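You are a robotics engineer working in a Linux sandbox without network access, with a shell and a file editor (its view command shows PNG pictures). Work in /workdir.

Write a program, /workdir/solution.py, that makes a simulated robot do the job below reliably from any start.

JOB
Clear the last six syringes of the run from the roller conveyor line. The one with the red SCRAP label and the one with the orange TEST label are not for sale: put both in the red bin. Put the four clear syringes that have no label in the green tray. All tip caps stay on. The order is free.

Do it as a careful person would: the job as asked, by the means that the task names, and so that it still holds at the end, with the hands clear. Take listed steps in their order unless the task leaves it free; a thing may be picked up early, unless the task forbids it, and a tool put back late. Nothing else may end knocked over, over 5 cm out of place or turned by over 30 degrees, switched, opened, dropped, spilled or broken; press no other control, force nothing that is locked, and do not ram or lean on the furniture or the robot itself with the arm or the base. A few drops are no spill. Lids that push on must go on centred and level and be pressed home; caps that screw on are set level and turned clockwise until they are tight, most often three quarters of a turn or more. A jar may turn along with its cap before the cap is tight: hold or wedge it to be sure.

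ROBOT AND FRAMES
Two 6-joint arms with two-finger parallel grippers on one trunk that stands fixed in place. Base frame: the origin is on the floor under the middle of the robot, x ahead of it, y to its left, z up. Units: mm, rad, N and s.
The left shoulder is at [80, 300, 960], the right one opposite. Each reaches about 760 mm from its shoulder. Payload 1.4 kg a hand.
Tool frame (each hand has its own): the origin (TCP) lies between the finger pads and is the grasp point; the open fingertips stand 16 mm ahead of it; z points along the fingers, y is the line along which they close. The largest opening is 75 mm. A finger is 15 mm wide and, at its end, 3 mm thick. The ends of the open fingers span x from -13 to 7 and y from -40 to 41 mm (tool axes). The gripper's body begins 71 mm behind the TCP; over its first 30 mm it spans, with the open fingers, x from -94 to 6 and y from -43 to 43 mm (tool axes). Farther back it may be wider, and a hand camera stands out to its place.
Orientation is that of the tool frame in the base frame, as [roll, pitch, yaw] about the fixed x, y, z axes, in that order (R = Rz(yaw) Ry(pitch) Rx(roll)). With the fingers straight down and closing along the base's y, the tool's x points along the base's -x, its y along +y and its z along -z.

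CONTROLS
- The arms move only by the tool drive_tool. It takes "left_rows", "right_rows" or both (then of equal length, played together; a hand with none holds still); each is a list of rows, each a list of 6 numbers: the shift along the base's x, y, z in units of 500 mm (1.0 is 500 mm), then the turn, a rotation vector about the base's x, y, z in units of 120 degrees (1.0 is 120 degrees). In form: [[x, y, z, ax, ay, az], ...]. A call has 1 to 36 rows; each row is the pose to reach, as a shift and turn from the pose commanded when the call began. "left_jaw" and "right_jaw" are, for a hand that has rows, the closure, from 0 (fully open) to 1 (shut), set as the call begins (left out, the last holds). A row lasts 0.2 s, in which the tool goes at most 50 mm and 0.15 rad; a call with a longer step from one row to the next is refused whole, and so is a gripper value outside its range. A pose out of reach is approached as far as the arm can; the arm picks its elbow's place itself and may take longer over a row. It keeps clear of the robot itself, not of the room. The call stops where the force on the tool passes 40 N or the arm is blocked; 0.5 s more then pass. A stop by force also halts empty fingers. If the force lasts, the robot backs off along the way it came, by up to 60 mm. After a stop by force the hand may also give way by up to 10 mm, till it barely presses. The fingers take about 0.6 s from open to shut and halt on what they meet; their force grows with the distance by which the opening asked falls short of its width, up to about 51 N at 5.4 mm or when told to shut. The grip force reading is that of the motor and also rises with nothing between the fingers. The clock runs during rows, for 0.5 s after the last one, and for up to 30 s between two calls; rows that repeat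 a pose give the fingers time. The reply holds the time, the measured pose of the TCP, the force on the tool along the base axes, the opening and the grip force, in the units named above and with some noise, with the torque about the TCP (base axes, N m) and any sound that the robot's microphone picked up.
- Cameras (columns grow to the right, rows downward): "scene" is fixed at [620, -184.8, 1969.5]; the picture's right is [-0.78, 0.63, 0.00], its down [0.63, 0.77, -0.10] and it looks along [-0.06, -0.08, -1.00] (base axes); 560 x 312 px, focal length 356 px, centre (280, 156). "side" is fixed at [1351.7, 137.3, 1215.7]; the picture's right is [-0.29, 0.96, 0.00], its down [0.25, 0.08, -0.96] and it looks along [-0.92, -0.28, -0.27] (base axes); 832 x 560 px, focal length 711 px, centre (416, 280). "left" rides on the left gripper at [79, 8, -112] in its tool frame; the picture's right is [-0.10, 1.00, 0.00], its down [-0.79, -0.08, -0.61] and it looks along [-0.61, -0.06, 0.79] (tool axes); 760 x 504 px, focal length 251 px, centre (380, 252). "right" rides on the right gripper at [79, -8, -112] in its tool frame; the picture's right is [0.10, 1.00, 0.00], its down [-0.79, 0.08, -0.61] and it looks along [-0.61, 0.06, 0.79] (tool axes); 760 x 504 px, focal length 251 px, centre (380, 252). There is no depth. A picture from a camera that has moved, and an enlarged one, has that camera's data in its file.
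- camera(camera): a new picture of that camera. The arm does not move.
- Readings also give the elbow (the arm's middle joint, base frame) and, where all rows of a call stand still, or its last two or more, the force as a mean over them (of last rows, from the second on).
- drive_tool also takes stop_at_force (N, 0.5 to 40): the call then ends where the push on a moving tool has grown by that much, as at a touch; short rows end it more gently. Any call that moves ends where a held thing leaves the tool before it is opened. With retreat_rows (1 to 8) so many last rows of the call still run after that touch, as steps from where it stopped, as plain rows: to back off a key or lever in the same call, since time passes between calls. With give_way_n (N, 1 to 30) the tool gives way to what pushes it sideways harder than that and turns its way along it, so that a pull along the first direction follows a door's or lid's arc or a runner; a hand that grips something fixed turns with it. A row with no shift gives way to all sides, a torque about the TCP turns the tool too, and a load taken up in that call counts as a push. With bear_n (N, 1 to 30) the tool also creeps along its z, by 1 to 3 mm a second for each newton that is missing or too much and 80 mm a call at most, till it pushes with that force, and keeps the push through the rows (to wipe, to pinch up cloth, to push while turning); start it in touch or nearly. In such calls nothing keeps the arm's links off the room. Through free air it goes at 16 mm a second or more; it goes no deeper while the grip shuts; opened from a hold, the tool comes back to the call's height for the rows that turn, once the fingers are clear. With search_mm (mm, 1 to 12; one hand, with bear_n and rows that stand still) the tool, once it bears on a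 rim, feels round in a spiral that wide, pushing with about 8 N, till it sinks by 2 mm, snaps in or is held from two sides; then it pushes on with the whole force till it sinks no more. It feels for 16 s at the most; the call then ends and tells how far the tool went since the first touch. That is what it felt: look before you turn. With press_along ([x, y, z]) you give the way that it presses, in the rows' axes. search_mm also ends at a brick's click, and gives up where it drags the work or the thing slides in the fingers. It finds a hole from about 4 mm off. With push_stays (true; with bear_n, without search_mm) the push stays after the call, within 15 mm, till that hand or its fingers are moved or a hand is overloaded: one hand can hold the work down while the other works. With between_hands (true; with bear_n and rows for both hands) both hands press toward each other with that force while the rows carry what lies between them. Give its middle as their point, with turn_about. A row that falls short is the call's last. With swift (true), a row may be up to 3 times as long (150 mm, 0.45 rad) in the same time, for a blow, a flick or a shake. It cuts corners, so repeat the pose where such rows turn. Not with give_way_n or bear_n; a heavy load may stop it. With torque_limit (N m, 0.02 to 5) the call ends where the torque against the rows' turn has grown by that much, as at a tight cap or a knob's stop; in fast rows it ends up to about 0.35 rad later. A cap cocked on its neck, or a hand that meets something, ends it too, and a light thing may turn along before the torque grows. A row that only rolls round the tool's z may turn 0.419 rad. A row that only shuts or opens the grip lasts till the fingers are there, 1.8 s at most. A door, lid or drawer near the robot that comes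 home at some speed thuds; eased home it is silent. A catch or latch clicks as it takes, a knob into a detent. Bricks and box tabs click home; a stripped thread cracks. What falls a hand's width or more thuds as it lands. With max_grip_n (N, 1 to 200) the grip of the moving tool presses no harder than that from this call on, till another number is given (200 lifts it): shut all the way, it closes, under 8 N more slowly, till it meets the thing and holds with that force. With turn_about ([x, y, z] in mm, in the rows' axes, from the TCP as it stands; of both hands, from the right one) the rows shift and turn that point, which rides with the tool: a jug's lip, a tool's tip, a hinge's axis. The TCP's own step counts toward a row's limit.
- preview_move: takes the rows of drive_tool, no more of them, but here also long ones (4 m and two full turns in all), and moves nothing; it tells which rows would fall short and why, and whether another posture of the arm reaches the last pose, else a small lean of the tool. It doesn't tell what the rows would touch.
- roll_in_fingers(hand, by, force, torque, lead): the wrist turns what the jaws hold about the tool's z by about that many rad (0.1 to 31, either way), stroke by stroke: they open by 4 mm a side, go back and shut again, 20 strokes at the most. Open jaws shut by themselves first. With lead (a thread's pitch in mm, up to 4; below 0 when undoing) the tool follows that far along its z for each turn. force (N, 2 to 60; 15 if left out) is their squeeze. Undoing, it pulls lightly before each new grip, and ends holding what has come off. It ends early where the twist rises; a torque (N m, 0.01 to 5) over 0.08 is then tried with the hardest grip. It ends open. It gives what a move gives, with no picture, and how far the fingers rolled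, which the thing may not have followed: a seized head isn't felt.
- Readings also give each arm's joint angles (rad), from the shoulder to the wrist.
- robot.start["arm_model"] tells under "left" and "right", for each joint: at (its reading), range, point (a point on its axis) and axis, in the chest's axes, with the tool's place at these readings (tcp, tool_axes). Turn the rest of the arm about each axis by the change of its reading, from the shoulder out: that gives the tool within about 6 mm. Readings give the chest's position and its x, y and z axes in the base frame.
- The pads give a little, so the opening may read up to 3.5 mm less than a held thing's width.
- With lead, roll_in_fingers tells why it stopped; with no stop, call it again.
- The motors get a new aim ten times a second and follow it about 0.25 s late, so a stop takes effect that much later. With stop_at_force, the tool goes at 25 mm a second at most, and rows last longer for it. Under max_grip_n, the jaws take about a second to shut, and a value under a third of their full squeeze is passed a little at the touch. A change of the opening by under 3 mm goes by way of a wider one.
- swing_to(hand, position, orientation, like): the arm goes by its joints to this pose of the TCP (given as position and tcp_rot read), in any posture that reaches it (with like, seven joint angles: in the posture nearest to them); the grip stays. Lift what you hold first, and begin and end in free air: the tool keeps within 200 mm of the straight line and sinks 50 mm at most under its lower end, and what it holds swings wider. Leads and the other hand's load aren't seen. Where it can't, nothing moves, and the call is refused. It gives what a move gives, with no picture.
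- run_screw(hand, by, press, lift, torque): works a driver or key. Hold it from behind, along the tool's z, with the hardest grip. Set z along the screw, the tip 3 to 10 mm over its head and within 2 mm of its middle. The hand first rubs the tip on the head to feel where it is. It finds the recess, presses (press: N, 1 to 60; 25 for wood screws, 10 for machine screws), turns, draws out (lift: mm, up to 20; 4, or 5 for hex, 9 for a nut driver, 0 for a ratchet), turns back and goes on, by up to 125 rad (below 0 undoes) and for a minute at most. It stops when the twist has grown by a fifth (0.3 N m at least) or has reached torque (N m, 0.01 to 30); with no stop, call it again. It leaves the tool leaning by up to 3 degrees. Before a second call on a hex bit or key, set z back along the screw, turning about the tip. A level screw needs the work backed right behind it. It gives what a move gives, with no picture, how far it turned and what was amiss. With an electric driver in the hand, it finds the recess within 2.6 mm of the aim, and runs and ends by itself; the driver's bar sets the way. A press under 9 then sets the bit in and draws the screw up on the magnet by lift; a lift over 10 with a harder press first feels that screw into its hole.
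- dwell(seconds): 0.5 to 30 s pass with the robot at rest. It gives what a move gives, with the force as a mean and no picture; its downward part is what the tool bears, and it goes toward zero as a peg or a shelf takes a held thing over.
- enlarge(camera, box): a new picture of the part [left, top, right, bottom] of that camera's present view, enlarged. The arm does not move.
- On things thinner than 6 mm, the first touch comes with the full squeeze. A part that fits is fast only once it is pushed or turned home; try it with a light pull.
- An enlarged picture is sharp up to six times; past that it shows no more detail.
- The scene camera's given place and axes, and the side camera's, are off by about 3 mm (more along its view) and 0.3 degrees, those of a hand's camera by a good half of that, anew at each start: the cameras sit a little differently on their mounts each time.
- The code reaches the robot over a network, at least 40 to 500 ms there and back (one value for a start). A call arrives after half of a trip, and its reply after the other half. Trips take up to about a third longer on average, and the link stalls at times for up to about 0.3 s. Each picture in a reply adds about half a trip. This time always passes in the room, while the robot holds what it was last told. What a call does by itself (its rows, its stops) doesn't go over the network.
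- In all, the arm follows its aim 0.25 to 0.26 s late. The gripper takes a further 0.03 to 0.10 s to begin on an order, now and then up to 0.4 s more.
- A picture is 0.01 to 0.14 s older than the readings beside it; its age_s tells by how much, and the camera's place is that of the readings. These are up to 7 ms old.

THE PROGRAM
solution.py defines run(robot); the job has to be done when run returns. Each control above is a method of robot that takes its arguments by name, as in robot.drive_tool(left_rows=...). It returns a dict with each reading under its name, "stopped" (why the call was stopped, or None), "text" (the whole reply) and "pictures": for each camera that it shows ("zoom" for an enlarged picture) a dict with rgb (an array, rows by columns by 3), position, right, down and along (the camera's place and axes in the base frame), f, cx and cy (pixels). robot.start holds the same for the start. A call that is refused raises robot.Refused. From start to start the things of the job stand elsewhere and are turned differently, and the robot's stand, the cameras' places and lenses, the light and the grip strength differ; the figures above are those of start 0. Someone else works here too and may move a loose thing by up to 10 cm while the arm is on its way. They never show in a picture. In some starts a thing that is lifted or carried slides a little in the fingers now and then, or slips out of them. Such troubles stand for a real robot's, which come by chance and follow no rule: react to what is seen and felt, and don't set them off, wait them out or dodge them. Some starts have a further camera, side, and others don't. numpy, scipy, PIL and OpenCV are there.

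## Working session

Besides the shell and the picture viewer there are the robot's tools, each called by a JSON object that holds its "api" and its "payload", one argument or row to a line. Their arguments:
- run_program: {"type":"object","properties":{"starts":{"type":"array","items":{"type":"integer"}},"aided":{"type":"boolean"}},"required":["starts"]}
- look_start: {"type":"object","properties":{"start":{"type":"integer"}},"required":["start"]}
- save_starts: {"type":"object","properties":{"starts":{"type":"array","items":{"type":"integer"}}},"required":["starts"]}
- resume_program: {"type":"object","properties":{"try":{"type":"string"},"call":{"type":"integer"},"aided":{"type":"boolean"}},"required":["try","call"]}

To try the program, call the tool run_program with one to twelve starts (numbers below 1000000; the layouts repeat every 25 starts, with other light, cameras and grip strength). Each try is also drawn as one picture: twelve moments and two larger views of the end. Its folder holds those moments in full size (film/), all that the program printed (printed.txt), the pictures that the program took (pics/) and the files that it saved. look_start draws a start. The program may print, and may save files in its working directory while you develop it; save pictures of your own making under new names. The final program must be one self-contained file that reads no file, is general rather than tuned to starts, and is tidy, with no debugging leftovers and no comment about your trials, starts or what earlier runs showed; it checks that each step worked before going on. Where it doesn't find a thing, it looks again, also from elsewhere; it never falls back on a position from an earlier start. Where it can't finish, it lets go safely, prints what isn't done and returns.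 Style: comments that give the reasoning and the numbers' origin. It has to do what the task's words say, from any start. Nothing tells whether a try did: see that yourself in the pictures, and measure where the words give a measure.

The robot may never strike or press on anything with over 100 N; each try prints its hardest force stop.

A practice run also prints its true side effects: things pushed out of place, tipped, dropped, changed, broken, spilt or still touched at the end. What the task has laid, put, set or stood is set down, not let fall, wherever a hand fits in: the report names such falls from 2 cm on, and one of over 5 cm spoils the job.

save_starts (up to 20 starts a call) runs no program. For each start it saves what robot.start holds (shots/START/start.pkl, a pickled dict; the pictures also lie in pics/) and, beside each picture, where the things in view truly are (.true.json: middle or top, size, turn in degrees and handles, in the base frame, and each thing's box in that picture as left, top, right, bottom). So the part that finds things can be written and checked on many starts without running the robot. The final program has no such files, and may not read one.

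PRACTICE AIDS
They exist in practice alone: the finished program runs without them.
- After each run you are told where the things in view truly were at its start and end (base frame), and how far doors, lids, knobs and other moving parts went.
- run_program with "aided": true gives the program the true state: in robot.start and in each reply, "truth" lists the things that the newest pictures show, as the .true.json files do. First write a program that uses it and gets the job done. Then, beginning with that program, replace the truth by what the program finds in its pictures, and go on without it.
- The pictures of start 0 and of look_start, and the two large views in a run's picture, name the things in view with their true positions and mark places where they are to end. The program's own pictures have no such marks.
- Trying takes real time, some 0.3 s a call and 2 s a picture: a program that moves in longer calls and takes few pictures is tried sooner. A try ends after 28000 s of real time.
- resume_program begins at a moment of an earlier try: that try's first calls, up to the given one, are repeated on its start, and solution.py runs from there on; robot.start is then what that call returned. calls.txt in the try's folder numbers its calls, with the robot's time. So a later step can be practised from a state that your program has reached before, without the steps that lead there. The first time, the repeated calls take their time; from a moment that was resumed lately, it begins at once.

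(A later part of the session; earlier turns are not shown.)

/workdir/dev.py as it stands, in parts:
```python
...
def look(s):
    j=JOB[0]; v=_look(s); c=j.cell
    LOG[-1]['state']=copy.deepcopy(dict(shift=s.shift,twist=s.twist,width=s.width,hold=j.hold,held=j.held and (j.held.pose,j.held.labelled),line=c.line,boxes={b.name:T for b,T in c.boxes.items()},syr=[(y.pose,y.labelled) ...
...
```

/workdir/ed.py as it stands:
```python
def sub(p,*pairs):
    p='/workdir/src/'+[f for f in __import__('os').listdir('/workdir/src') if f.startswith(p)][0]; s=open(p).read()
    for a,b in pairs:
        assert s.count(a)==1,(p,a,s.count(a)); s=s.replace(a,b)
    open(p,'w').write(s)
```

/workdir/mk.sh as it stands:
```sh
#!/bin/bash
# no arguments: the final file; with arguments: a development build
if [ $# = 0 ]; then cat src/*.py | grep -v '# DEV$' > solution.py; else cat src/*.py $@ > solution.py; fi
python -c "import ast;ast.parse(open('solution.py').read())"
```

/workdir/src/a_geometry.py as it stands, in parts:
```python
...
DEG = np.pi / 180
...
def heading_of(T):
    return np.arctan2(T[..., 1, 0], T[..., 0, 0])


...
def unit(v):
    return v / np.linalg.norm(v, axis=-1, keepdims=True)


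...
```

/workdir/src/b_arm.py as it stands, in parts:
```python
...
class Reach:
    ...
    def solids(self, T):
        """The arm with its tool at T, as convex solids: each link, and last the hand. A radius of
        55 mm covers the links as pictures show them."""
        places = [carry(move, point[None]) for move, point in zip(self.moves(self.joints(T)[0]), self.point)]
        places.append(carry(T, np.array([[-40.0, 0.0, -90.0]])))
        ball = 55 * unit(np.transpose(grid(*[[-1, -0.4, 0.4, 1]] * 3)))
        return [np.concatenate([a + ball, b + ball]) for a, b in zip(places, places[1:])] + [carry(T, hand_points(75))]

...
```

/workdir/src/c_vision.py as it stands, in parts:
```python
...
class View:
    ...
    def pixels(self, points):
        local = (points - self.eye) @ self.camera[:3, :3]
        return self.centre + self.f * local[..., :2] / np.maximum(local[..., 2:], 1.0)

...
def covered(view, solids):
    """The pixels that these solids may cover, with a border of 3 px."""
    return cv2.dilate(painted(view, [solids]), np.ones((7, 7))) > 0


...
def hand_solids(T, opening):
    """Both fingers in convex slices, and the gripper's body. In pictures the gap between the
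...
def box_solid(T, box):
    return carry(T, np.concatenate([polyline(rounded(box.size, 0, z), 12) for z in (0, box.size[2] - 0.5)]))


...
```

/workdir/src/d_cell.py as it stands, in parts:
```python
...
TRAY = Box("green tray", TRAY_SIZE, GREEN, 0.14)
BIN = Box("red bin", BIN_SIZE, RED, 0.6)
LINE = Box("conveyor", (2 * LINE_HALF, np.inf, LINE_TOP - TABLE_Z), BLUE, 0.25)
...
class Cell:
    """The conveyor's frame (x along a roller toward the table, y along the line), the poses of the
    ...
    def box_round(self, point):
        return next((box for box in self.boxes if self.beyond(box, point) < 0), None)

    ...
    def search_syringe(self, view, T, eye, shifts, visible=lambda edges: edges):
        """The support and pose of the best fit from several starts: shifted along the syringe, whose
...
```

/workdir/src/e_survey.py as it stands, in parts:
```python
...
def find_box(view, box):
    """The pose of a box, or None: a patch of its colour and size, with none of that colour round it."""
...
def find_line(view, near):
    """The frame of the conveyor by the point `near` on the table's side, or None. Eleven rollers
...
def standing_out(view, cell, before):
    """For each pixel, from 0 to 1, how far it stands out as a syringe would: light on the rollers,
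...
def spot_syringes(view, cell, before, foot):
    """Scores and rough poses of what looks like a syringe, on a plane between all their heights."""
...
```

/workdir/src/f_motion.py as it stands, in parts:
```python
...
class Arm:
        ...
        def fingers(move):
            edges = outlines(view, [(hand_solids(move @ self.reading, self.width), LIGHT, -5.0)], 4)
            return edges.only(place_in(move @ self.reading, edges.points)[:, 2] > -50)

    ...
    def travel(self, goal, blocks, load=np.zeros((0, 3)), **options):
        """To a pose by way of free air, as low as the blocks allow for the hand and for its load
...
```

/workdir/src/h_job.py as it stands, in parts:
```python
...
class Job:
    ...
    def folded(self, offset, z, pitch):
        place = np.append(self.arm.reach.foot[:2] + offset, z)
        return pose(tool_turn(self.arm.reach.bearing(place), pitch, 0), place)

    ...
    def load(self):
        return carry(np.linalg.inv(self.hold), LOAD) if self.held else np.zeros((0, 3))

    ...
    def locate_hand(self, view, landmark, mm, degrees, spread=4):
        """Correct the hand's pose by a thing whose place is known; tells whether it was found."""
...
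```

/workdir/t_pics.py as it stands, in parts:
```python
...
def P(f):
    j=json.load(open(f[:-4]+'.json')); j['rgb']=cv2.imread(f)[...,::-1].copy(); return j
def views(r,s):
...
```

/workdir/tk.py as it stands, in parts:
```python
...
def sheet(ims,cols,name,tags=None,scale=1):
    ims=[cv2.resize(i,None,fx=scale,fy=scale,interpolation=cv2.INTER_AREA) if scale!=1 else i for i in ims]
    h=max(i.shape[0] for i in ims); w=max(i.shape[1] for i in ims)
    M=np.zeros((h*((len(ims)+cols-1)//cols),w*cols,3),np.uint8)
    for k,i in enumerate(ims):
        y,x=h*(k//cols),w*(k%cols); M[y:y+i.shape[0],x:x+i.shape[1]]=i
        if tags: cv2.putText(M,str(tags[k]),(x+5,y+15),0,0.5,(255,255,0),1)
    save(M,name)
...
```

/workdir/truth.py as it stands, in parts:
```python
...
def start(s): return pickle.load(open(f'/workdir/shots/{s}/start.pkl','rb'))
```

{"api": "run_program", "payload": {
  "starts": [430,433,435,426,431,425],
  "aided": true
}}

```text
start 430: the program ran to its end; ended at 311 s after 216 calls; force stops 0; side effects: none; picture: runs/038_start430/film.png
truly, at the start (base frame, mm): syringe middle [521.0, -568.0, 890.0], turned 0.0 degrees; syringe tray middle [608.0, -349.0, 870.0], turned -97.0 degrees; syringe middle [394.0, -567.0, 890.0], turned 0.0 degrees; syringe middle [331.0, -566.0, 890.0], turned 0.0 degrees; syringe middle [267.0, -567.0, 890.0], turned 0.0 degrees; test syringe middle [458.0, -563.0, 890.0], turned 180.0 degrees; reject bin middle [635.0, -175.0, 897.0], turned 90.0 degrees; scrap syringe middle [204.0, -563.0, 890.0], turned 180.0 degrees; syringe plunger middle [204.0, -584.0, 890.0], slid to -0.0 (shut 0.0, open 66.0); tip cap middle [203.0, -497.0, 890.0], turned 180.0 degrees; syringe plunger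 middle [267.0, -588.0, 890.0], slid to 0.0 (shut 0.0, open 66.0); tip cap middle [267.0, -501.0, 891.0], turned 0.0 degrees; syringe plunger middle [331.0, -587.0, 890.0], slid to 0.0 (shut 0.0, open 66.0); tip cap middle [331.0, -500.0, 891.0], turned 0.0 degrees; roller chain middle [346.0, -560.0, 879.0], slid to -0.0 (shut -4.0, open 36.0); syringe plunger middle [394.0, -588.0, 890.0], slid to -0.0 (shut 0.0, open 66.0)
truly, at the end (base frame, mm): syringe middle [625.0, -329.0, 875.0], turned 86.0 degrees; syringe tray middle [612.0, -341.0, 870.0], turned -97.0 degrees; syringe middle [621.0, -361.0, 875.0], turned 83.0 degrees; syringe middle [616.0, -393.0, 875.0], turned 74.0 degrees; syringe middle [626.0, -292.0, 875.0], turned 85.0 degrees; test syringe middle [650.0, -143.0, 875.0], turned -89.0 degrees; reject bin middle [635.0, -174.0, 897.0], turned 90.0 degrees; scrap syringe middle [654.0, -173.0, 875.0], turned -93.0 degrees; tip cap middle [584.0, -143.0, 872.0], turned -89.0 degrees; tip cap middle [588.0, -169.0, 872.0], turned -93.0 degrees; tip cap middle [561.0, -284.0, 872.0], turned 85.0 degrees; tip cap middle [560.0, -322.0, 872.0], turned 86.0 degrees; tip cap middle [555.0, -355.0, 872.0], turned 83.0 degrees
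truly, parts that move: syringe plunger slides from 0 (shut) to 66 (open) mm: -0 at the start, -0 to -0 on the way, -0 at the end; roller chain slides from -4 (shut) to 36 (open) mm: -0 at the start, -0 to -0 on the way, -0 at the end; conveyor emergency stop slides from 0 (shut) to 8 (open) mm: 0 at the start, 0 to 0 on the way, 0 at the end; speed dial turns from 0 (shut) to 100 (open) degrees: 50 at the start, 50 to 50 on the way, 50 at the end
loose [(25.0, 24.6), (21.1, 20.8)] tip z 876.5
loose [(25.0, 25.0), (21.5, 21.8)] tip z 877.5
loose [(25.0, 24.8), (21.3, 20.8)] tip z 878.8
loose [(25.0, 25.5), (22.0, 21.9)] tip z 879.3
loose [(25.0, 24.9), (21.4, 22.0)] tip z 878.6
loose [(25.0, 24.9), (21.4, 21.1)] tip z 880.7
Done: 4 of 4 syringes seen in the green tray.
Done: 2 of 2 syringes seen in the red bin.

start 433: the program ran to its end; ended at 326 s after 217 calls; force stops 0; side effects: none; picture: runs/038_start433/film.png
truly, at the start (base frame, mm): syringe middle [521.0, -568.0, 890.0], turned 0.0 degrees; syringe tray middle [613.0, -341.0, 870.0], turned 106.0 degrees; syringe middle [394.0, -567.0, 890.0], turned 0.0 degrees; syringe middle [331.0, -566.0, 890.0], turned 0.0 degrees; syringe middle [267.0, -567.0, 890.0], turned 0.0 degrees; test syringe middle [458.0, -563.0, 890.0], turned 180.0 degrees; reject bin middle [635.0, -175.0, 897.0], turned 90.0 degrees; scrap syringe middle [204.0, -563.0, 890.0], turned 180.0 degrees; tip cap middle [203.0, -497.0, 890.0], turned 180.0 degrees; syringe plunger middle [204.0, -584.0, 890.0], slid to -0.0 (shut 0.0, open 66.0); tip cap middle [267.0, -501.0, 891.0], turned 0.0 degrees; syringe plunger middle [267.0, -588.0, 890.0], slid to 0.0 (shut 0.0, open 66.0); tip cap middle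 [331.0, -500.0, 891.0], turned 0.0 degrees; syringe plunger middle [331.0, -587.0, 890.0], slid to 0.0 (shut 0.0, open 66.0); roller chain middle [346.0, -560.0, 879.0], slid to -0.0 (shut -4.0, open 36.0); tip cap middle [394.0, -501.0, 891.0], turned 0.0 degrees
truly, at the end (base frame, mm): syringe middle [631.0, -348.0, 875.0], turned 109.0 degrees; syringe tray middle [617.0, -337.0, 870.0], turned 106.0 degrees; syringe middle [621.0, -318.0, 875.0], turned 105.0 degrees; syringe middle [612.0, -286.0, 875.0], turned 103.0 degrees; syringe middle [641.0, -383.0, 875.0], turned 110.0 degrees; test syringe middle [650.0, -144.0, 875.0], turned -89.0 degrees; reject bin middle [635.0, -175.0, 897.0], turned 90.0 degrees; scrap syringe middle [647.0, -172.0, 875.0], turned -91.0 degrees; tip cap middle [584.0, -143.0, 872.0], turned -89.0 degrees; tip cap middle [581.0, -172.0, 872.0], turned -91.0 degrees; tip cap middle [549.0, -303.0, 872.0], turned 103.0 degrees; tip cap middle [558.0, -338.0, 872.0], turned 105.0 degrees
truly, parts that move: syringe plunger slides from 0 (shut) to 66 (open) mm: -0 at the start, -0 to -0 on the way, -0 at the end; roller chain slides from -4 (shut) to 36 (open) mm: -0 at the start, -0 to -0 on the way, -0 at the end; conveyor emergency stop slides from 0 (shut) to 8 (open) mm: 0 at the start, 0 to 0 on the way, 0 at the end; speed dial turns from 0 (shut) to 100 (open) degrees: 50 at the start, 50 to 50 on the way, 50 at the end
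loose [(25.0, 24.9), (21.4, 21.0)] tip z 880.0
loose [(25.0, 24.8), (21.3, 21.2)] tip z 879.3
loose [(25.0, 24.7), (21.2, 19.9)] tip z 875.7
loose [(25.0, 24.7), (21.2, 20.7)] tip z 875.7
loose [(25.0, 24.7), (21.2, 21.0)] tip z 877.7
loose [(25.0, 24.9), (21.4, 21.9)] tip z 880.6
Done: 4 of 4 syringes seen in the green tray.
Done: 2 of 2 syringes seen in the red bin.

start 435: the program ran to its end; ended at 335 s after 204 calls; force stops 0; side effects: none; picture: runs/038_start435/film.png
truly, at the start (base frame, mm): syringe middle [521.0, -568.0, 890.0], turned 0.0 degrees; syringe tray middle [621.0, -348.0, 872.0], turned -178.0 degrees; syringe middle [394.0, -567.0, 890.0], turned 0.0 degrees; syringe middle [331.0, -566.0, 890.0], turned 0.0 degrees; syringe middle [267.0, -567.0, 890.0], turned 0.0 degrees; test syringe middle [458.0, -563.0, 890.0], turned 180.0 degrees; reject bin middle [626.0, -175.0, 897.0], turned -91.0 degrees; scrap syringe middle [204.0, -563.0, 890.0], turned 180.0 degrees; tip cap middle [203.0, -497.0, 890.0], turned 180.0 degrees; syringe plunger middle [204.0, -584.0, 890.0], slid to -0.0 (shut 0.0, open 66.0); tip cap middle [267.0, -501.0, 891.0], turned 0.0 degrees; syringe plunger middle [267.0, -588.0, 890.0], slid to 0.0 (shut 0.0, open 66.0); tip cap middle [331.0, -500.0, 891.0], turned 0.0 degrees; syringe plunger middle [331.0, -587.0, 890.0], slid to 0.0 (shut 0.0, open 66.0); roller chain middle [346.0, -560.0, 879.0], slid to -0.0 (shut -4.0, open 36.0); tip cap middle [394.0, -501.0, 891.0], turned 0.0 degrees
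truly, at the end (base frame, mm): syringe middle [607.0, -337.0, 876.0], turned -178.0 degrees; syringe tray middle [620.0, -348.0, 872.0], turned -178.0 degrees; syringe middle [572.0, -339.0, 877.0], turned 179.0 degrees; syringe middle [673.0, -352.0, 877.0], turned -2.0 degrees; syringe middle [641.0, -351.0, 877.0], turned 6.0 degrees; test syringe middle [647.0, -145.0, 875.0], turned -90.0 degrees; reject bin middle [627.0, -175.0, 897.0], turned -91.0 degrees; scrap syringe middle [637.0, -180.0, 875.0], turned -109.0 degrees; tip cap middle [575.0, -157.0, 872.0], turned -109.0 degrees; tip cap middle [581.0, -142.0, 872.0], turned -90.0 degrees; syringe plunger middle [572.0, -318.0, 877.0], slid to 0.0 (shut 0.0, open 66.0)
truly, parts that move: syringe plunger slides from 0 (shut) to 66 (open) mm: -0 at the start, -0 to -0 on the way, 0 at the end; roller chain slides from -4 (shut) to 36 (open) mm: -0 at the start, -0 to -0 on the way, -0 at the end; conveyor emergency stop slides from 0 (shut) to 8 (open) mm: 0 at the start, 0 to 0 on the way, 0 at the end; speed dial turns from 0 (shut) to 100 (open) degrees: 50 at the start, 50 to 50 on the way, 50 at the end
loose [(25.0, 24.7), (21.2, 20.6)] tip z 882.1
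loose [(25.0, 25.0), (21.5, 22.0)] tip z 880.7
loose [(25.0, 24.8), (21.3, 21.0)] tip z 879.4
loose [(25.0, 24.8), (21.3, 21.2)] tip z 887.6
loose [(25.0, 24.8), (21.3, 21.0)] tip z 881.6
loose [(25.0, 25.0), (21.5, 21.6)] tip z 882.6
Done: 4 of 4 syringes seen in the green tray.
Done: 2 of 2 syringes seen in the red bin.

start 426: the program ran to its end; ended at 285 s after 210 calls; force stops 0; side effects: none; picture: runs/038_start426/film.png
truly, at the start (base frame, mm): syringe middle [521.0, -568.0, 890.0], turned 0.0 degrees; syringe tray middle [636.0, -345.0, 870.0], turned 179.0 degrees; syringe middle [394.0, -567.0, 890.0], turned 0.0 degrees; syringe middle [331.0, -566.0, 890.0], turned 0.0 degrees; syringe middle [267.0, -567.0, 890.0], turned 0.0 degrees; test syringe middle [458.0, -563.0, 890.0], turned 180.0 degrees; reject bin middle [635.0, -175.0, 897.0], turned 90.0 degrees; scrap syringe middle [204.0, -563.0, 890.0], turned 180.0 degrees; syringe plunger middle [204.0, -584.0, 890.0], slid to -0.0 (shut 0.0, open 66.0); tip cap middle [203.0, -497.0, 890.0], turned 180.0 degrees; syringe plunger middle [267.0, -588.0, 890.0], slid to 0.0 (shut 0.0, open 66.0); tip cap middle [267.0, -501.0, 891.0], turned 0.0 degrees; syringe plunger middle [331.0, -587.0, 890.0], slid to 0.0 (shut 0.0, open 66.0); tip cap middle [331.0, -500.0, 891.0], turned 0.0 degrees; roller chain middle [346.0, -560.0, 879.0], slid to -0.0 (shut -4.0, open 36.0); syringe plunger middle [394.0, -588.0, 890.0], slid to -0.0 (shut 0.0, open 66.0)
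truly, at the end (base frame, mm): syringe middle [618.0, -334.0, 875.0], turned -180.0 degrees; syringe tray middle [633.0, -344.0, 870.0], turned 179.0 degrees; syringe middle [589.0, -333.0, 875.0], turned 177.0 degrees; syringe middle [651.0, -336.0, 875.0], turned 14.0 degrees; syringe middle [689.0, -353.0, 875.0], turned 1.0 degrees; test syringe middle [647.0, -152.0, 875.0], turned -87.0 degrees; reject bin middle [635.0, -175.0, 897.0], turned 90.0 degrees; scrap syringe middle [643.0, -193.0, 875.0], turned -79.0 degrees; tip cap middle [581.0, -152.0, 872.0], turned -86.0 degrees; tip cap middle [579.0, -208.0, 872.0], turned -79.0 degrees; syringe plunger middle [589.0, -312.0, 876.0], slid to 0.0 (shut 0.0, open 66.0)
truly, parts that move: syringe plunger slides from 0 (shut) to 66 (open) mm: -0 at the start, -0 to -0 on the way, 0 at the end; roller chain slides from -4 (shut) to 36 (open) mm: -0 at the start, -0 to -0 on the way, -0 at the end; conveyor emergency stop slides from 0 (shut) to 8 (open) mm: 0 at the start, 0 to 0 on the way, 0 at the end; speed dial turns from 0 (shut) to 100 (open) degrees: 50 at the start, 50 to 50 on the way, 50 at the end
loose [(25.0, 25.0), (21.5, 22.2)] tip z 880.6
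loose [(25.0, 24.8), (21.3, 20.8)] tip z 885.1
loose [(25.0, 24.9), (21.4, 21.7)] tip z 880.4
loose [(25.0, 24.8), (21.3, 20.9)] tip z 882.0
loose [(25.0, 25.1), (21.6, 21.9)] tip z 885.8
loose [(25.0, 25.0), (21.5, 21.9)] tip z 876.8
Done: 4 of 4 syringes seen in the green tray.
Done: 2 of 2 syringes seen in the red bin.

start 431: the program ran to its end; ended at 342 s after 208 calls; force stops 0; side effects: none; picture: runs/038_start431/film.png
truly, at the start (base frame, mm): syringe middle [471.0, -568.0, 890.0], turned 0.0 degrees; syringe tray middle [568.0, -341.0, 870.0], turned 2.0 degrees; syringe middle [344.0, -567.0, 890.0], turned 0.0 degrees; syringe middle [281.0, -566.0, 890.0], turned 0.0 degrees; syringe middle [217.0, -567.0, 890.0], turned 0.0 degrees; test syringe middle [408.0, -563.0, 890.0], turned 180.0 degrees; reject bin middle [585.0, -175.0, 897.0], turned 90.0 degrees; scrap syringe middle [154.0, -563.0, 890.0], turned 180.0 degrees; tip cap middle [153.0, -497.0, 890.0], turned 180.0 degrees; syringe plunger middle [154.0, -584.0, 890.0], slid to -0.0 (shut 0.0, open 66.0); tip cap middle [217.0, -501.0, 891.0], turned 0.0 degrees; syringe plunger middle [217.0, -588.0, 890.0], slid to 0.0 (shut 0.0, open 66.0); tip cap middle [281.0, -500.0, 891.0], turned 0.0 degrees; syringe plunger middle [281.0, -587.0, 890.0], slid to 0.0 (shut 0.0, open 66.0); roller chain middle [296.0, -560.0, 879.0], slid to -0.0 (shut -4.0, open 36.0); tip cap middle [344.0, -501.0, 891.0], turned 0.0 degrees
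truly, at the end (base frame, mm): syringe middle [544.0, -350.0, 875.0], turned 12.0 degrees; syringe tray middle [562.0, -342.0, 870.0], turned 2.0 degrees; syringe middle [510.0, -352.0, 875.0], turned 1.0 degrees; syringe middle [616.0, -330.0, 875.0], turned 177.0 degrees; syringe middle [581.0, -349.0, 875.0], turned 5.0 degrees; test syringe middle [596.0, -152.0, 875.0], turned -85.0 degrees; reject bin middle [585.0, -175.0, 897.0], turned 90.0 degrees; scrap syringe middle [600.0, -196.0, 875.0], turned -89.0 degrees; tip cap middle [530.0, -157.0, 872.0], turned -85.0 degrees; tip cap middle [534.0, -199.0, 872.0], turned -89.0 degrees; tip cap middle [509.0, -286.0, 872.0], turned 1.0 degrees; tip cap middle [543.0, -284.0, 872.0], turned 12.0 degrees; syringe plunger middle [511.0, -373.0, 876.0], slid to 0.0 (shut 0.0, open 66.0); tip cap middle [578.0, -283.0, 872.0], turned 5.0 degrees; syringe plunger middle [617.0, -151.0, 876.0], slid to -0.0 (shut 0.0, open 66.0); sponge middle [680.0, -20.0, 876.0]
truly, parts that move: syringe plunger slides from 0 (shut) to 66 (open) mm: -0 at the start, -0 to -0 on the way, -0 at the end; roller chain slides from -4 (shut) to 36 (open) mm: -0 at the start, -0 to -0 on the way, -0 at the end; conveyor emergency stop slides from 0 (shut) to 8 (open) mm: 0 at the start, 0 to 0 on the way, 0 at the end; speed dial turns from 0 (shut) to 100 (open) degrees: 50 at the start, 50 to 50 on the way, 50 at the end
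loose [(25.0, 24.8), (21.3, 20.9)] tip z 878.3
loose [(25.0, 24.8), (21.3, 20.9)] tip z 877.7
loose [(25.0, 25.1), (21.6, 21.9)] tip z 878.4
loose [(25.0, 24.9), (21.4, 21.8)] tip z 880.5
loose [(25.0, 24.9), (21.4, 20.7)] tip z 878.5
loose [(25.0, 24.8), (21.3, 21.1)] tip z 882.8
Done: 4 of 4 syringes seen in the green tray.
Done: 2 of 2 syringes seen in the red bin.

start 425: the program ran to its end; ended at 410 s after 301 calls; force stops 0; side effects: none; picture: runs/038_start425/film.png
truly, at the start (base frame, mm): syringe middle [770.0, -316.0, 890.0], turned 45.0 degrees; syringe tray middle [683.0, -89.0, 872.0], turned 115.0 degrees; syringe middle [680.0, -405.0, 890.0], turned 45.0 degrees; syringe middle [634.0, -450.0, 890.0], turned 45.0 degrees; syringe middle [589.0, -495.0, 890.0], turned 45.0 degrees; test syringe middle [722.0, -357.0, 890.0], turned -135.0 degrees; reject bin middle [573.0, 42.0, 897.0], turned 135.0 degrees; scrap syringe middle [542.0, -537.0, 890.0], turned -135.0 degrees; sponge middle [530.0, 219.0, 876.0]; tip cap middle [543.0, -448.0, 891.0], turned 45.0 degrees; tip cap middle [495.0, -490.0, 890.0], turned -135.0 degrees; tip cap middle [587.0, -403.0, 891.0], turned 45.0 degrees; tip cap middle [633.0, -359.0, 891.0], turned 45.0 degrees; tip cap middle [675.0, -311.0, 890.0], turned -135.0 degrees; roller chain middle [641.0, -434.0, 879.0], slid to -0.0 (shut -4.0, open 36.0); syringe plunger middle [604.0, -510.0, 890.0], slid to 0.0 (shut 0.0, open 66.0)
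truly, at the end (base frame, mm): syringe middle [670.0, -31.0, 875.0], turned 115.0 degrees; syringe tray middle [685.0, -85.0, 872.0], turned 115.0 degrees; syringe middle [687.0, -59.0, 876.0], turned 111.0 degrees; syringe middle [697.0, -92.0, 877.0], turned 111.0 degrees; syringe middle [715.0, -121.0, 878.0], turned 115.0 degrees; test syringe middle [593.0, 38.0, 875.0], turned -40.0 degrees; reject bin middle [572.0, 45.0, 897.0], turned 134.0 degrees; scrap syringe middle [609.0, 23.0, 875.0], turned -46.0 degrees; sponge middle [530.0, 219.0, 876.0]; syringe plunger middle [607.0, 54.0, 876.0], slid to 0.0 (shut 0.0, open 66.0); syringe plunger middle [624.0, 38.0, 876.0], slid to -0.0 (shut 0.0, open 66.0); tip cap middle [550.0, -12.0, 872.0], turned -40.0 degrees; kitchen scale middle [746.0, 350.0, 869.0], turned 135.0 degrees; tip cap middle [562.0, -24.0, 872.0], turned -46.0 degrees; tip cap middle [610.0, -58.0, 872.0], turned 115.0 degrees; syringe plunger middle [689.0, -22.0, 876.0], slid to -0.0 (shut 0.0, open 66.0)
truly, parts that move: roller chain slides from -4 (shut) to 36 (open) mm: -0 at the start, -0 to -0 on the way, -0 at the end; syringe plunger slides from 0 (shut) to 66 (open) mm: 0 at the start, 0 to 0 on the way, -0 at the end; conveyor emergency stop slides from 0 (shut) to 8 (open) mm: 0 at the start, 0 to 0 on the way, 0 at the end; kitchen scale tare button slides from 0 (shut) to 2 (open) mm: -0 at the start, -0 to -0 on the way, -0 at the end
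loose [(25.0, 24.5), (21.0, 21.3)] tip z 879.2
loose [(25.0, 24.3), (20.8, 20.3)] tip z 877.9
loose [(25.0, 24.9), (21.4, 21.8)] tip z 880.3
loose [(25.0, 24.7), (21.2, 21.1)] tip z 882.3
loose [(25.0, 25.0), (21.5, 21.6)] tip z 892.7
loose [(25.0, 25.0), (21.5, 21.9)] tip z 884.4
loose [(25.0, 24.9), (21.4, 20.8)] tip z 894.0
loose [(25.0, 24.8), (21.3, 21.9)] tip z 879.4
Done: 4 of 4 syringes seen in the green tray.
NOT DONE: 1 of 2 syringes seen in the red bin.
```

```bash
cd /workdir && ./mk.sh && tail -22 runs/038_start425/notes.txt | cut -c1-170; ls runs/038_start425/pics | grep png | tail -24 | tr '\n' ' '; cat > t_425.py <<'E'
from t_pics import *
V=list(views('38','425'))
ims=[]; foot=np.array([60,-300,919.]); line=None
for n,v in V[-3:]:
    c=Cell(line); c.boxes={b:find_box(v,b) for b in (TRAY,BIN)}
    if line is None: line=c.line=find_line(v,(c.boxes[TRAY][:3,3]+foot)/2)
    for score,rough in spot_syringes(v,c,None,foot):
        if c.box_round(rough[:3,3]) is BIN:
            s,T=c.search_syringe(v,rough,v.eye,[0,-16,16,-32,32]); print(n,round(score,2),round(s,2),T[:3,3].round(),np.degrees(heading_of(T)).round())
    x,y=np.int32(v.pixels(c.boxes[BIN][:3,3])); ims.append(cv2.resize(v.rgb[y-130:y+130,x-130:x+130],None,fx=1.5,fy=1.5))
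    so=np.uint8(255*standing_out(v,c,None))[y-130:y+130,x-130:x+130]; ims.append(cv2.resize(np.dstack([so]*3),None,fx=1.5,fy=1.5))
fs=sorted(glob.glob('runs/038_start425/pics/*_right.png'))[-3:]
sheet(ims[-4:]+[cv2.resize(P(f)['rgb'],None,fx=.513,fy=.513) for f in fs],4,'a')
E
python3 t_425.py
```

```text
404.6  fit 325 search_syringe* 0.43 0.21 [3.4 1.7 0.4] [-0.5  1.1 -3.9]
404.6  fit 326 search_syringe* 0.81 0.43 [3.2 2.7 0.8] [-0.2  0.3 -0.1]
404.6  fit 327 search_syringe* 0.46 0.16 [1.9 2.1 0.3] [-0.2  0.4 -4.7]
404.6  fit 328 search_syringe* 0.42 0.15 [-0.9  0.6 -0. ] [-0.2  0.4  2.5]
404.6  fit 329 search_syringe* 0.49 0.26 [4.8 1.9 0.9] [-0.6  1.3 -3.5]
404.6  fit 330 search_syringe* 0.58 0.25 [4.8 3.3 0.4] [-0.1  0.3  1. ]
404.6  fit 331 search_syringe* 0.37 0.10 [-0.1  2.4  0. ] [-0.3  0.7 -3.8]
404.6 spot [ 703. -109.  872.] -155 0.42 0.83 L0.00
404.6  fit 332 search_syringe* 0.03 0.01 [-0.6 -0.1 -0.3] [ 0.  -0.   0.4]
404.6  fit 333 search_syringe* 0.81 0.67 [ 1.9  0.5 -2.7] [ 1.8 -1.5  1.8]
404.6  fit 334 search_syringe* 0.13 0.01 [ 2.3 -2.  -0.1] [-2.4  2.   6.3]
404.6  fit 335 search_syringe* 0.16 0.01 [4.4 3.1 1. ] [-0.4  0.3  1.5]
404.6  fit 336 search_syringe* 0.35 0.02 [4.7 6.6 1.4] [-2.1  1.8 -2.3]
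404.6  fit 337 search_syringe* 0.60 0.25 [ 0.6  0.4 -5.4] [-2.5  2.1  1.5]
404.6  fit 338 search_syringe* 0.15 0.01 [1.6 2.5 0.7] [ 1.  -0.8  0.5]
404.6  fit 339 search_syringe* 0.05 0.02 [-0.6 -0.1 -0.1] [ 0.  -0.   0.7]
404.6  fit 340 search_syringe* 0.50 0.25 [-6.7  6.  -1.7] [ 4.1 -3.5 -6.2]
404.6  fit 341 search_syringe* 0.47 0.14 [-3.1  4.1 -3.8] [-4.5  3.8 -2.3]
404.6 spot [569.  25. 924.] -128 0.42 0.81 L0.08
404.6 survey 5 [(680.0, -76.0, 25), (568.0, 52.0, 44)]
409.9  fit 342 overviews* 0.82 0.23 [-0.8 -2.9  2.6] [-0.8  0.1 -0.1]
409.9 survey 5 [(680.0, -76.0, 25), (568.0, 52.0, 44)]
283_right.png 286_right.png 291_right.png 295_right.png 298_right.png 312_scene.png 313_zoom.png 314_zoom.png 315_zoom.png 316_zoom.png 317_zoom.png 318_zoom.png 319_zoom.png 321_scene.png 322_zoom.png 323_zoom.png 324_zoom.png 325_zoom.png 326_zoom.png 327_zoom.png 328_zoom.png 330_right.png 332_right.png 334_right.png 271_scene.png 0.51 0.45 [624.  43. 915.] -134.0
312_scene.png 0.61 0.69 [583.  41. 873.] -131.0
321_scene.png 0.61 0.71 [583.  41. 873.] -131.0
```

View /workdir/view/a.png

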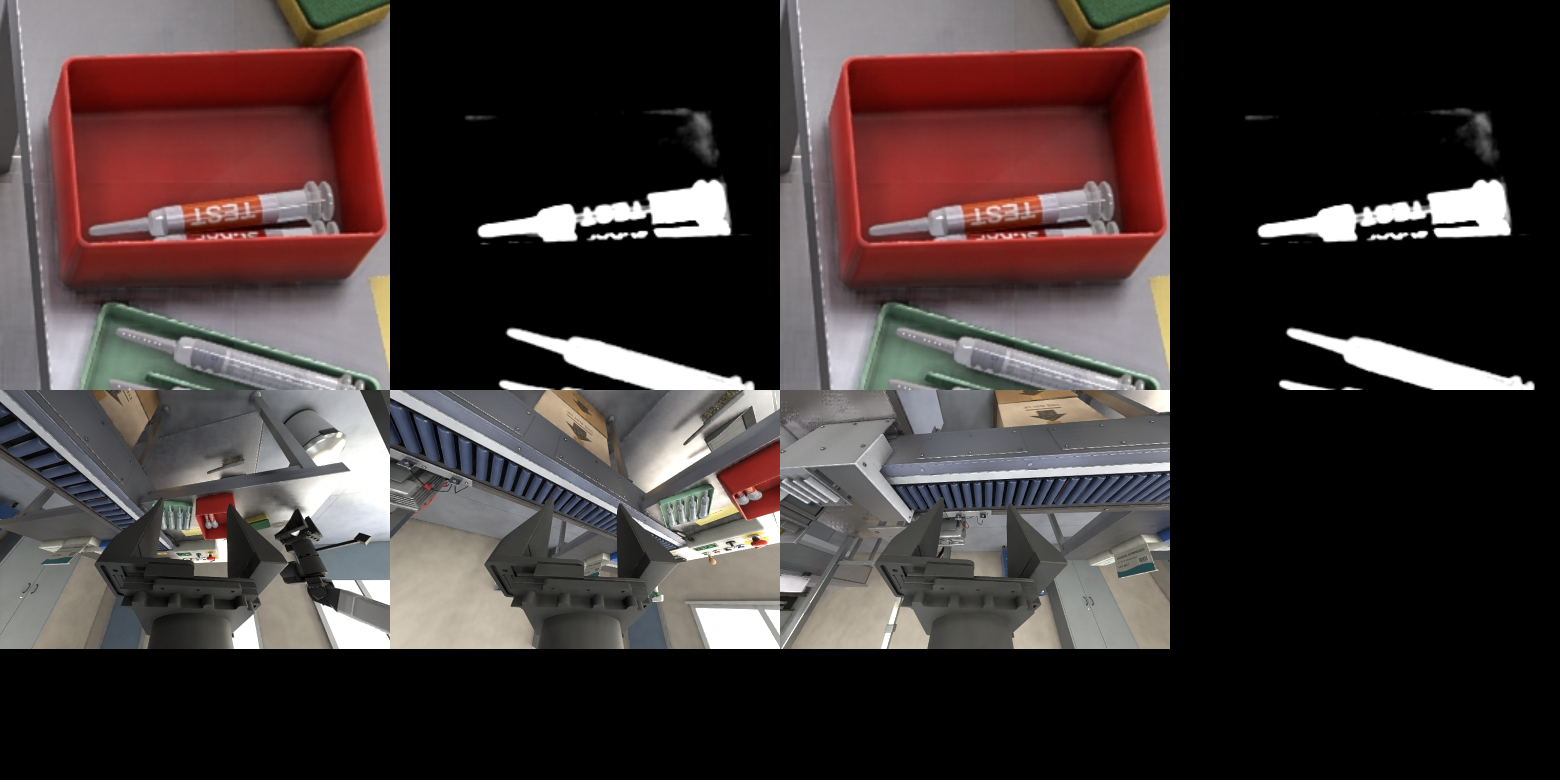

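```bash
cd /workdir && grep -n "survey\|spot" runs/038_start425/notes.txt | tail -32 | cut -c1-120; grep -n -A24 "def overviews" src/h_job.py; tail -45 runs/038_start425/calls.txt | awk '{printf "%s:%s:%s  ", $1,$2,$4}'
```

```text
853:328.7 survey 5 [(680.0, -76.0, 25), (568.0, 52.0, 44)]
865:334.9 spot [696. -62. 878.] -154 0.64 0.85 L0.00
876:334.9 spot [683. -32. 874.] -154 0.62 0.85 L0.00
887:334.9 spot [712. -91. 879.] -155 0.57 0.88 L0.00
890:334.9 spot [664.  59. 870.] -133 0.53 0.89 L1.00
901:334.9 spot [561.  19. 913.] -136 0.51 0.39 L0.59
902:334.9 survey 6 [(680.0, -76.0, 25), (568.0, 52.0, 44)]
938:388.6 spot [ 704. -116.  874.] -155 0.85 0.91 L0.00
949:388.6 spot [658. -26. 874.] -156 0.84 0.84 L0.00
960:388.6 spot [675. -54. 874.] -155 0.84 0.90 L0.00
971:388.6 spot [685. -87. 874.] -154 0.83 0.92 L0.00
982:388.6 spot [583.  41. 873.] -131 0.61 0.69 L0.66
993:388.6 spot [ 222. -779.  888.] 50 0.29 0.68 L0.00
994:388.6 survey 5 [(680.0, -76.0, 25), (568.0, 52.0, 44)]
997:394.7 spot [ 704. -116.  874.] -155 0.85 0.91 L0.00
1008:394.7 spot [658. -25. 873.] -156 0.84 0.85 L0.00
1019:394.7 spot [675. -54. 874.] -155 0.84 0.89 L0.00
1030:394.7 spot [685. -87. 874.] -154 0.83 0.93 L0.00
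1041:394.7 spot [583.  41. 873.] -131 0.61 0.71 L0.66
1052:394.7 spot [ 222. -779.  888.] 50 0.29 0.64 L0.00
1053:394.7 survey 5 [(680.0, -76.0, 25), (568.0, 52.0, 44)]
1065:400.3 spot [555.  32. 918.] -129 0.48 0.31 L0.00
1076:400.3 spot [562.  12. 932.] 39 0.46 0.38 L0.13
1077:400.3 survey 5 [(680.0, -76.0, 25), (568.0, 52.0, 44)]
1089:404.6 spot [657. -19. 872.] -156 0.57 0.78 L0.00
1100:404.6 spot [665. -53. 874.] -155 0.51 0.82 L0.00
1111:404.6 spot [659.  66. 909.] 38 0.49 0.29 L0.87
1122:404.6 spot [682. -82. 873.] -154 0.49 0.88 L0.00
1133:404.6 spot [ 703. -109.  872.] -155 0.42 0.83 L0.00
1144:404.6 spot [569.  25. 924.] -128 0.42 0.81 L0.08
1145:404.6 survey 5 [(680.0, -76.0, 25), (568.0, 52.0, 44)]
1147:409.9 survey 5 [(680.0, -76.0, 25), (568.0, 52.0, 44)]
36:    def overviews(self, known):
37-        """Views of the cell, each from elsewhere, and whether it was taken with the arm parked.
38-        If the scene camera does not show all, the hand's camera looks from three bearings."""
39-        arm = self.arm
40-        if self.held:
41-            # A syringe waits low over the rollers, in case it slips.
42-            self.carry_to(shifted(self.release_at(LINE), HOVER * UP), known)
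43-            yield self.scene_view(), False
44-            return
45-        for offset in PARKS:
46-            arm.travel(self.folded(offset, 1020, -20 * DEG), known.blocks())
47-            yield self.scene_view(), True
48-        for bearing in np.array([25, -15, -55]) * DEG:
49-            offset = 330 * np.array([np.cos(bearing), np.sin(bearing)])
50-            arm.travel(self.folded(offset, 1080, -10 * DEG), [], right_jaw=0.0)
51-            view = arm.look()
52-            if self.cell.complete:
53-                self.locate_hand(view, LINE, 7, 3, spread=12)
54-            view.hidden = covered(view, arm.reach.solids(arm.pose)[:3] + hand_solids(arm.pose, arm.width))
55-            yield view, False
56-
57-    def add_syringes(self, view, is_parked):
58-        cell = self.cell
59-        for syringe in find_syringes(view, cell, self.before if is_parked else None, self.arm.reach.foot):
60-            is_hidden = self.held and cell.over_line(syringe.pose[:3, 3])
257:352.6:drive_tool  258:354.8:drive_tool  259:356.4:drive_tool  260:356.5:camera  261:360.8:drive_tool  262:365.9:drive_tool  263:366.0:camera  264:367.4:drive_tool  265:368.6:drive_tool  266:368.7:camera  267:370.1:drive_tool  268:371.3:drive_tool  269:372.3:drive_tool  270:373.4:drive_tool  271:374.6:drive_tool  272:375.8:drive_tool  273:377.2:drive_tool  274:378.4:drive_tool  275:380.2:drive_tool  276:381.8:drive_tool  277:384.4:drive_tool  278:388.6:drive_tool  279:388.7:camera  280:388.9:enlarge  281:389.0:enlarge  282:389.2:enlarge  283:389.3:enlarge  284:389.4:enlarge  285:389.6:enlarge  286:389.7:enlarge  287:394.7:drive_tool  288:394.8:camera  289:394.9:enlarge  290:395.1:enlarge  291:395.2:enlarge  292:395.4:enlarge  293:395.5:enlarge  294:395.6:enlarge  295:395.8:enlarge  296:400.3:drive_tool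  297:400.4:camera  298:404.6:drive_tool  299:404.7:camera  300:409.9:drive_tool  301:409.9:camera  
```

```bash
cd /workdir && python3 - <<'E'
from ed import sub
sub('h',('''    def overviews(self, known):
        """Views of the cell, each from elsewhere, and whether it was taken with the arm parked.
        If the scene camera does not show all, the hand's camera looks from three bearings."""
        arm = self.arm
''','''    def hand_view(self, offset, z):
        arm = self.arm
        arm.travel(self.folded(offset, z, -10 * DEG), [], right_jaw=0.0)
        view = arm.look()
        view.hidden = covered(view, arm.reach.solids(arm.pose)[:3] + hand_solids(arm.pose, arm.width))
        return view

    def overviews(self, known):
        """Views of the cell, each from elsewhere, and whether it was taken with the arm parked.
        If the scene camera does not show all, the hand's camera looks into the bin, whose walls
        hide part of its floor, and then at everything else from three bearings."""
        arm = self.arm
'''),('''        for bearing in np.array([25, -15, -55]) * DEG:
            offset = 330 * np.array([np.cos(bearing), np.sin(bearing)])
            arm.travel(self.folded(offset, 1080, -10 * DEG), [], right_jaw=0.0)
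            view = arm.look()
            if self.cell.complete:
                self.locate_hand(view, LINE, 7, 3, spread=12)
            view.hidden = covered(view, arm.reach.solids(arm.pose)[:3] + hand_solids(arm.pose, arm.width))
            yield view, False
''','''        if self.cell.complete:
            # With the hand 70 mm short of the bin's middle, all of its floor shows past the fingers.
            way = (self.cell.boxes[BIN][:3, 3] - arm.reach.foot)[:2]
            view = self.hand_view(unit(way) * min(np.linalg.norm(way) - 70, 560), 1040)
            if self.locate_hand(view, BIN, 7, 3):
                view.hidden |= ~covered(view, [box_solid(self.cell.boxes[BIN], BIN)])
                yield view, False
        for bearing in np.array([25, -15, -55]) * DEG:
            view = self.hand_view(330 * np.array([np.cos(bearing), np.sin(bearing)]), 1080)
            if self.cell.complete:
                self.locate_hand(view, LINE, 7, 3, spread=12)
                view.hidden |= covered(view, [box_solid(self.cell.boxes[BIN], BIN)])
            yield view, False
'''))
E
python3 - <<'E'
import pickle,glob
s=pickle.load(open(sorted(glob.glob('/workdir/shots/*/start.pkl'))[0],'rb'))
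open('/workdir/x_resume.py','w').write('''

_run2=run
def run(robot):
    robot.start.setdefault("arm_model",%r)
    robot.start["pictures"]=robot.camera(camera="right")["pictures"]
    _run2(robot)
'''%s['arm_model'])
E
./mk.sh dev.py x_resume.py
```

```text
(no output)
```

{"api": "resume_program", "payload": {
  "try": "038_start425",
  "call": 278,
  "aided": true
}}

```text
start 425: the program ran to its end; ended at 433 s after 48 calls; force stops 0; side effects: none; picture: runs/039_start425/film.png
truly, at the start (base frame, mm): syringe middle [770.0, -316.0, 890.0], turned 45.0 degrees; syringe tray middle [683.0, -89.0, 872.0], turned 115.0 degrees; syringe middle [680.0, -405.0, 890.0], turned 45.0 degrees; syringe middle [634.0, -450.0, 890.0], turned 45.0 degrees; syringe middle [589.0, -495.0, 890.0], turned 45.0 degrees; test syringe middle [722.0, -357.0, 890.0], turned -135.0 degrees; reject bin middle [573.0, 42.0, 897.0], turned 135.0 degrees; scrap syringe middle [542.0, -537.0, 890.0], turned -135.0 degrees; sponge middle [530.0, 219.0, 876.0]; tip cap middle [543.0, -448.0, 891.0], turned 45.0 degrees; tip cap middle [495.0, -490.0, 890.0], turned -135.0 degrees; tip cap middle [587.0, -403.0, 891.0], turned 45.0 degrees; tip cap middle [633.0, -359.0, 891.0], turned 45.0 degrees; tip cap middle [675.0, -311.0, 890.0], turned -135.0 degrees; roller chain middle [641.0, -434.0, 879.0], slid to -0.0 (shut -4.0, open 36.0); syringe plunger middle [604.0, -510.0, 890.0], slid to 0.0 (shut 0.0, open 66.0)
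truly, at the end (base frame, mm): syringe middle [670.0, -31.0, 875.0], turned 115.0 degrees; syringe tray middle [685.0, -85.0, 872.0], turned 115.0 degrees; syringe middle [687.0, -59.0, 876.0], turned 110.0 degrees; syringe middle [697.0, -92.0, 877.0], turned 110.0 degrees; syringe middle [714.0, -120.0, 878.0], turned 115.0 degrees; test syringe middle [593.0, 38.0, 875.0], turned -40.0 degrees; reject bin middle [572.0, 45.0, 897.0], turned 134.0 degrees; scrap syringe middle [609.0, 23.0, 875.0], turned -46.0 degrees; sponge middle [530.0, 219.0, 876.0]; tip cap middle [550.0, -12.0, 872.0], turned -40.0 degrees; tip cap middle [562.0, -24.0, 872.0], turned -46.0 degrees; syringe plunger middle [607.0, 54.0, 876.0], slid to 0.0 (shut 0.0, open 66.0); tip cap middle [610.0, -58.0, 872.0], turned 115.0 degrees; syringe plunger middle [624.0, 38.0, 876.0], slid to -0.0 (shut 0.0, open 66.0); tip cap middle [627.0, -87.0, 873.0], turned 110.0 degrees; tip cap middle [637.0, -120.0, 874.0], turned 110.0 degrees
truly, parts that move: roller chain slides from -4 (shut) to 36 (open) mm: -0 at the start, -0 to -0 on the way, -0 at the end; syringe plunger slides from 0 (shut) to 66 (open) mm: 0 at the start, 0 to 0 on the way, -0 at the end; conveyor emergency stop slides from 0 (shut) to 8 (open) mm: 0 at the start, 0 to 0 on the way, 0 at the end; kitchen scale tare button slides from 0 (shut) to 2 (open) mm: -0 at the start, -0 to -0 on the way, -0 at the end
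Backing off, since the fingers cannot get at a syringe.
Done: 4 of 4 syringes seen in the green tray.
NOT DONE: 1 of 2 syringes seen in the red bin.
```

```bash
cd /workdir && grep -v search_syringe runs/039_start425/notes.txt | cut -c1-140; ls runs/039_start425/pics | grep right.png; cat > t_bin.py <<'E'
from t_pics import *
r=sys.argv[1]; L=pickle.load(open(r+'/log.pkl','rb'))['log']
ims=[]
for f in sorted(glob.glob(r+'/fit*.jpg')):
    pass
fs=sorted(glob.glob(r+'/pics/*_right.png'))[-2:]
n=[l for l in open(r+'/notes.txt') if 'overviews' in l]
ims=[cv2.imread(r+'/fit%03d.jpg'%int(l.split()[2]))[...,::-1] for l in n[:2]]
sheet(ims,2,'a')
E
python3 t_bin.py runs/039_start425
```

```text
  0.0  fit 0 find_mount 0.85 0.56 [-0.8  1.5 -2.2] [0. 0. 0.]
389.6  fit - find_box 0.90 0.82
389.6  fit - find_box 0.93 0.88
389.6  fit - find_line 0.89 0.56
389.6  fit - find_line 0.87 0.56
389.6  fit - find_line 0.83 0.56
389.6 spot [ 704. -115.  874.] -156 0.86 0.91 L0.00
389.6 spot [658. -25. 873.] -156 0.84 0.88 L0.00
389.6 spot [675. -53. 874.] -155 0.84 0.90 L0.00
389.6 spot [685. -87. 874.] -154 0.83 0.93 L0.00
389.6 spot [583.  41. 873.] -131 0.62 0.70 L0.65
389.6 survey 5 [(680.0, -76.0, 25), (568.0, 52.0, 44)]
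397.1 spot [ 704. -116.  874.] -155 0.86 0.92 L0.00
397.1 spot [675. -53. 874.] -155 0.84 0.90 L0.00
397.1 spot [658. -25. 873.] -156 0.84 0.85 L0.00
397.1 spot [685. -87. 874.] -154 0.83 0.92 L0.00
397.1 spot [583.  41. 873.] -131 0.61 0.70 L0.66
397.1 survey 5 [(680.0, -76.0, 25), (568.0, 52.0, 44)]
405.0  fit 1 overviews* 0.99 0.91 [ 1.2 -2.   5.9] [ 2.9 -0.5 -1. ]
405.0 spot [501. -27. 950.] 49 0.47 0.49 L0.67
405.0 spot [505. -41. 948.] 52 0.46 0.58 L0.87
405.0 survey 6 [(680.0, -76.0, 25), (568.0, 52.0, 44)]
405.0 chose -48 -30 yaw 0 roll 0 cost 8
405.0 --- [525. -13. 925.] True 18.0
405.0 chose -48 -30 yaw 0 roll 0 cost 8
410.2  fit 22 sight* 0.99 0.86 [ 3.2 -3.8  3.5] [ 2.9 -0.3 -0.9]
410.2 TROUBLE the fingers cannot get at a syringe
418.4  fit - find_box 0.92 0.86
418.4  fit - find_box 0.93 0.88
418.4 spot [ 704. -116.  874.] -156 0.86 0.91 L0.00
418.4 spot [675. -53. 874.] -155 0.84 0.90 L0.00
418.4 spot [659. -25. 873.] -156 0.83 0.85 L0.00
418.4 spot [685. -87. 874.] -154 0.83 0.93 L0.00
418.4 spot [583.  41. 873.] -131 0.62 0.70 L0.65
418.4 survey 5 [(680.0, -76.0, 25), (568.0, 52.0, 44)]
425.1 spot [ 704. -115.  874.] -156 0.85 0.91 L0.00
425.1 spot [675. -53. 874.] -155 0.84 0.86 L0.00
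425.1 spot [685. -87. 874.] -154 0.84 0.93 L0.00
425.1 spot [658. -25. 873.] -156 0.83 0.85 L0.00
425.1 spot [583.  41. 873.] -131 0.61 0.68 L0.65
425.1 survey 5 [(680.0, -76.0, 25), (568.0, 52.0, 44)]
432.6  fit 29 overviews* 1.00 0.96 [-1.3  1.   3.1] [ 0.1 -0.1  0.1]
432.6 spot [507. -27. 951.] 51 0.46 0.47 L0.56
432.6 spot [502. -47. 948.] 52 0.46 0.55 L0.79
432.6 survey 6 [(680.0, -76.0, 25), (568.0, 52.0, 44)]
317_right.png
339_right.png
341_right.png
365_right.png
```

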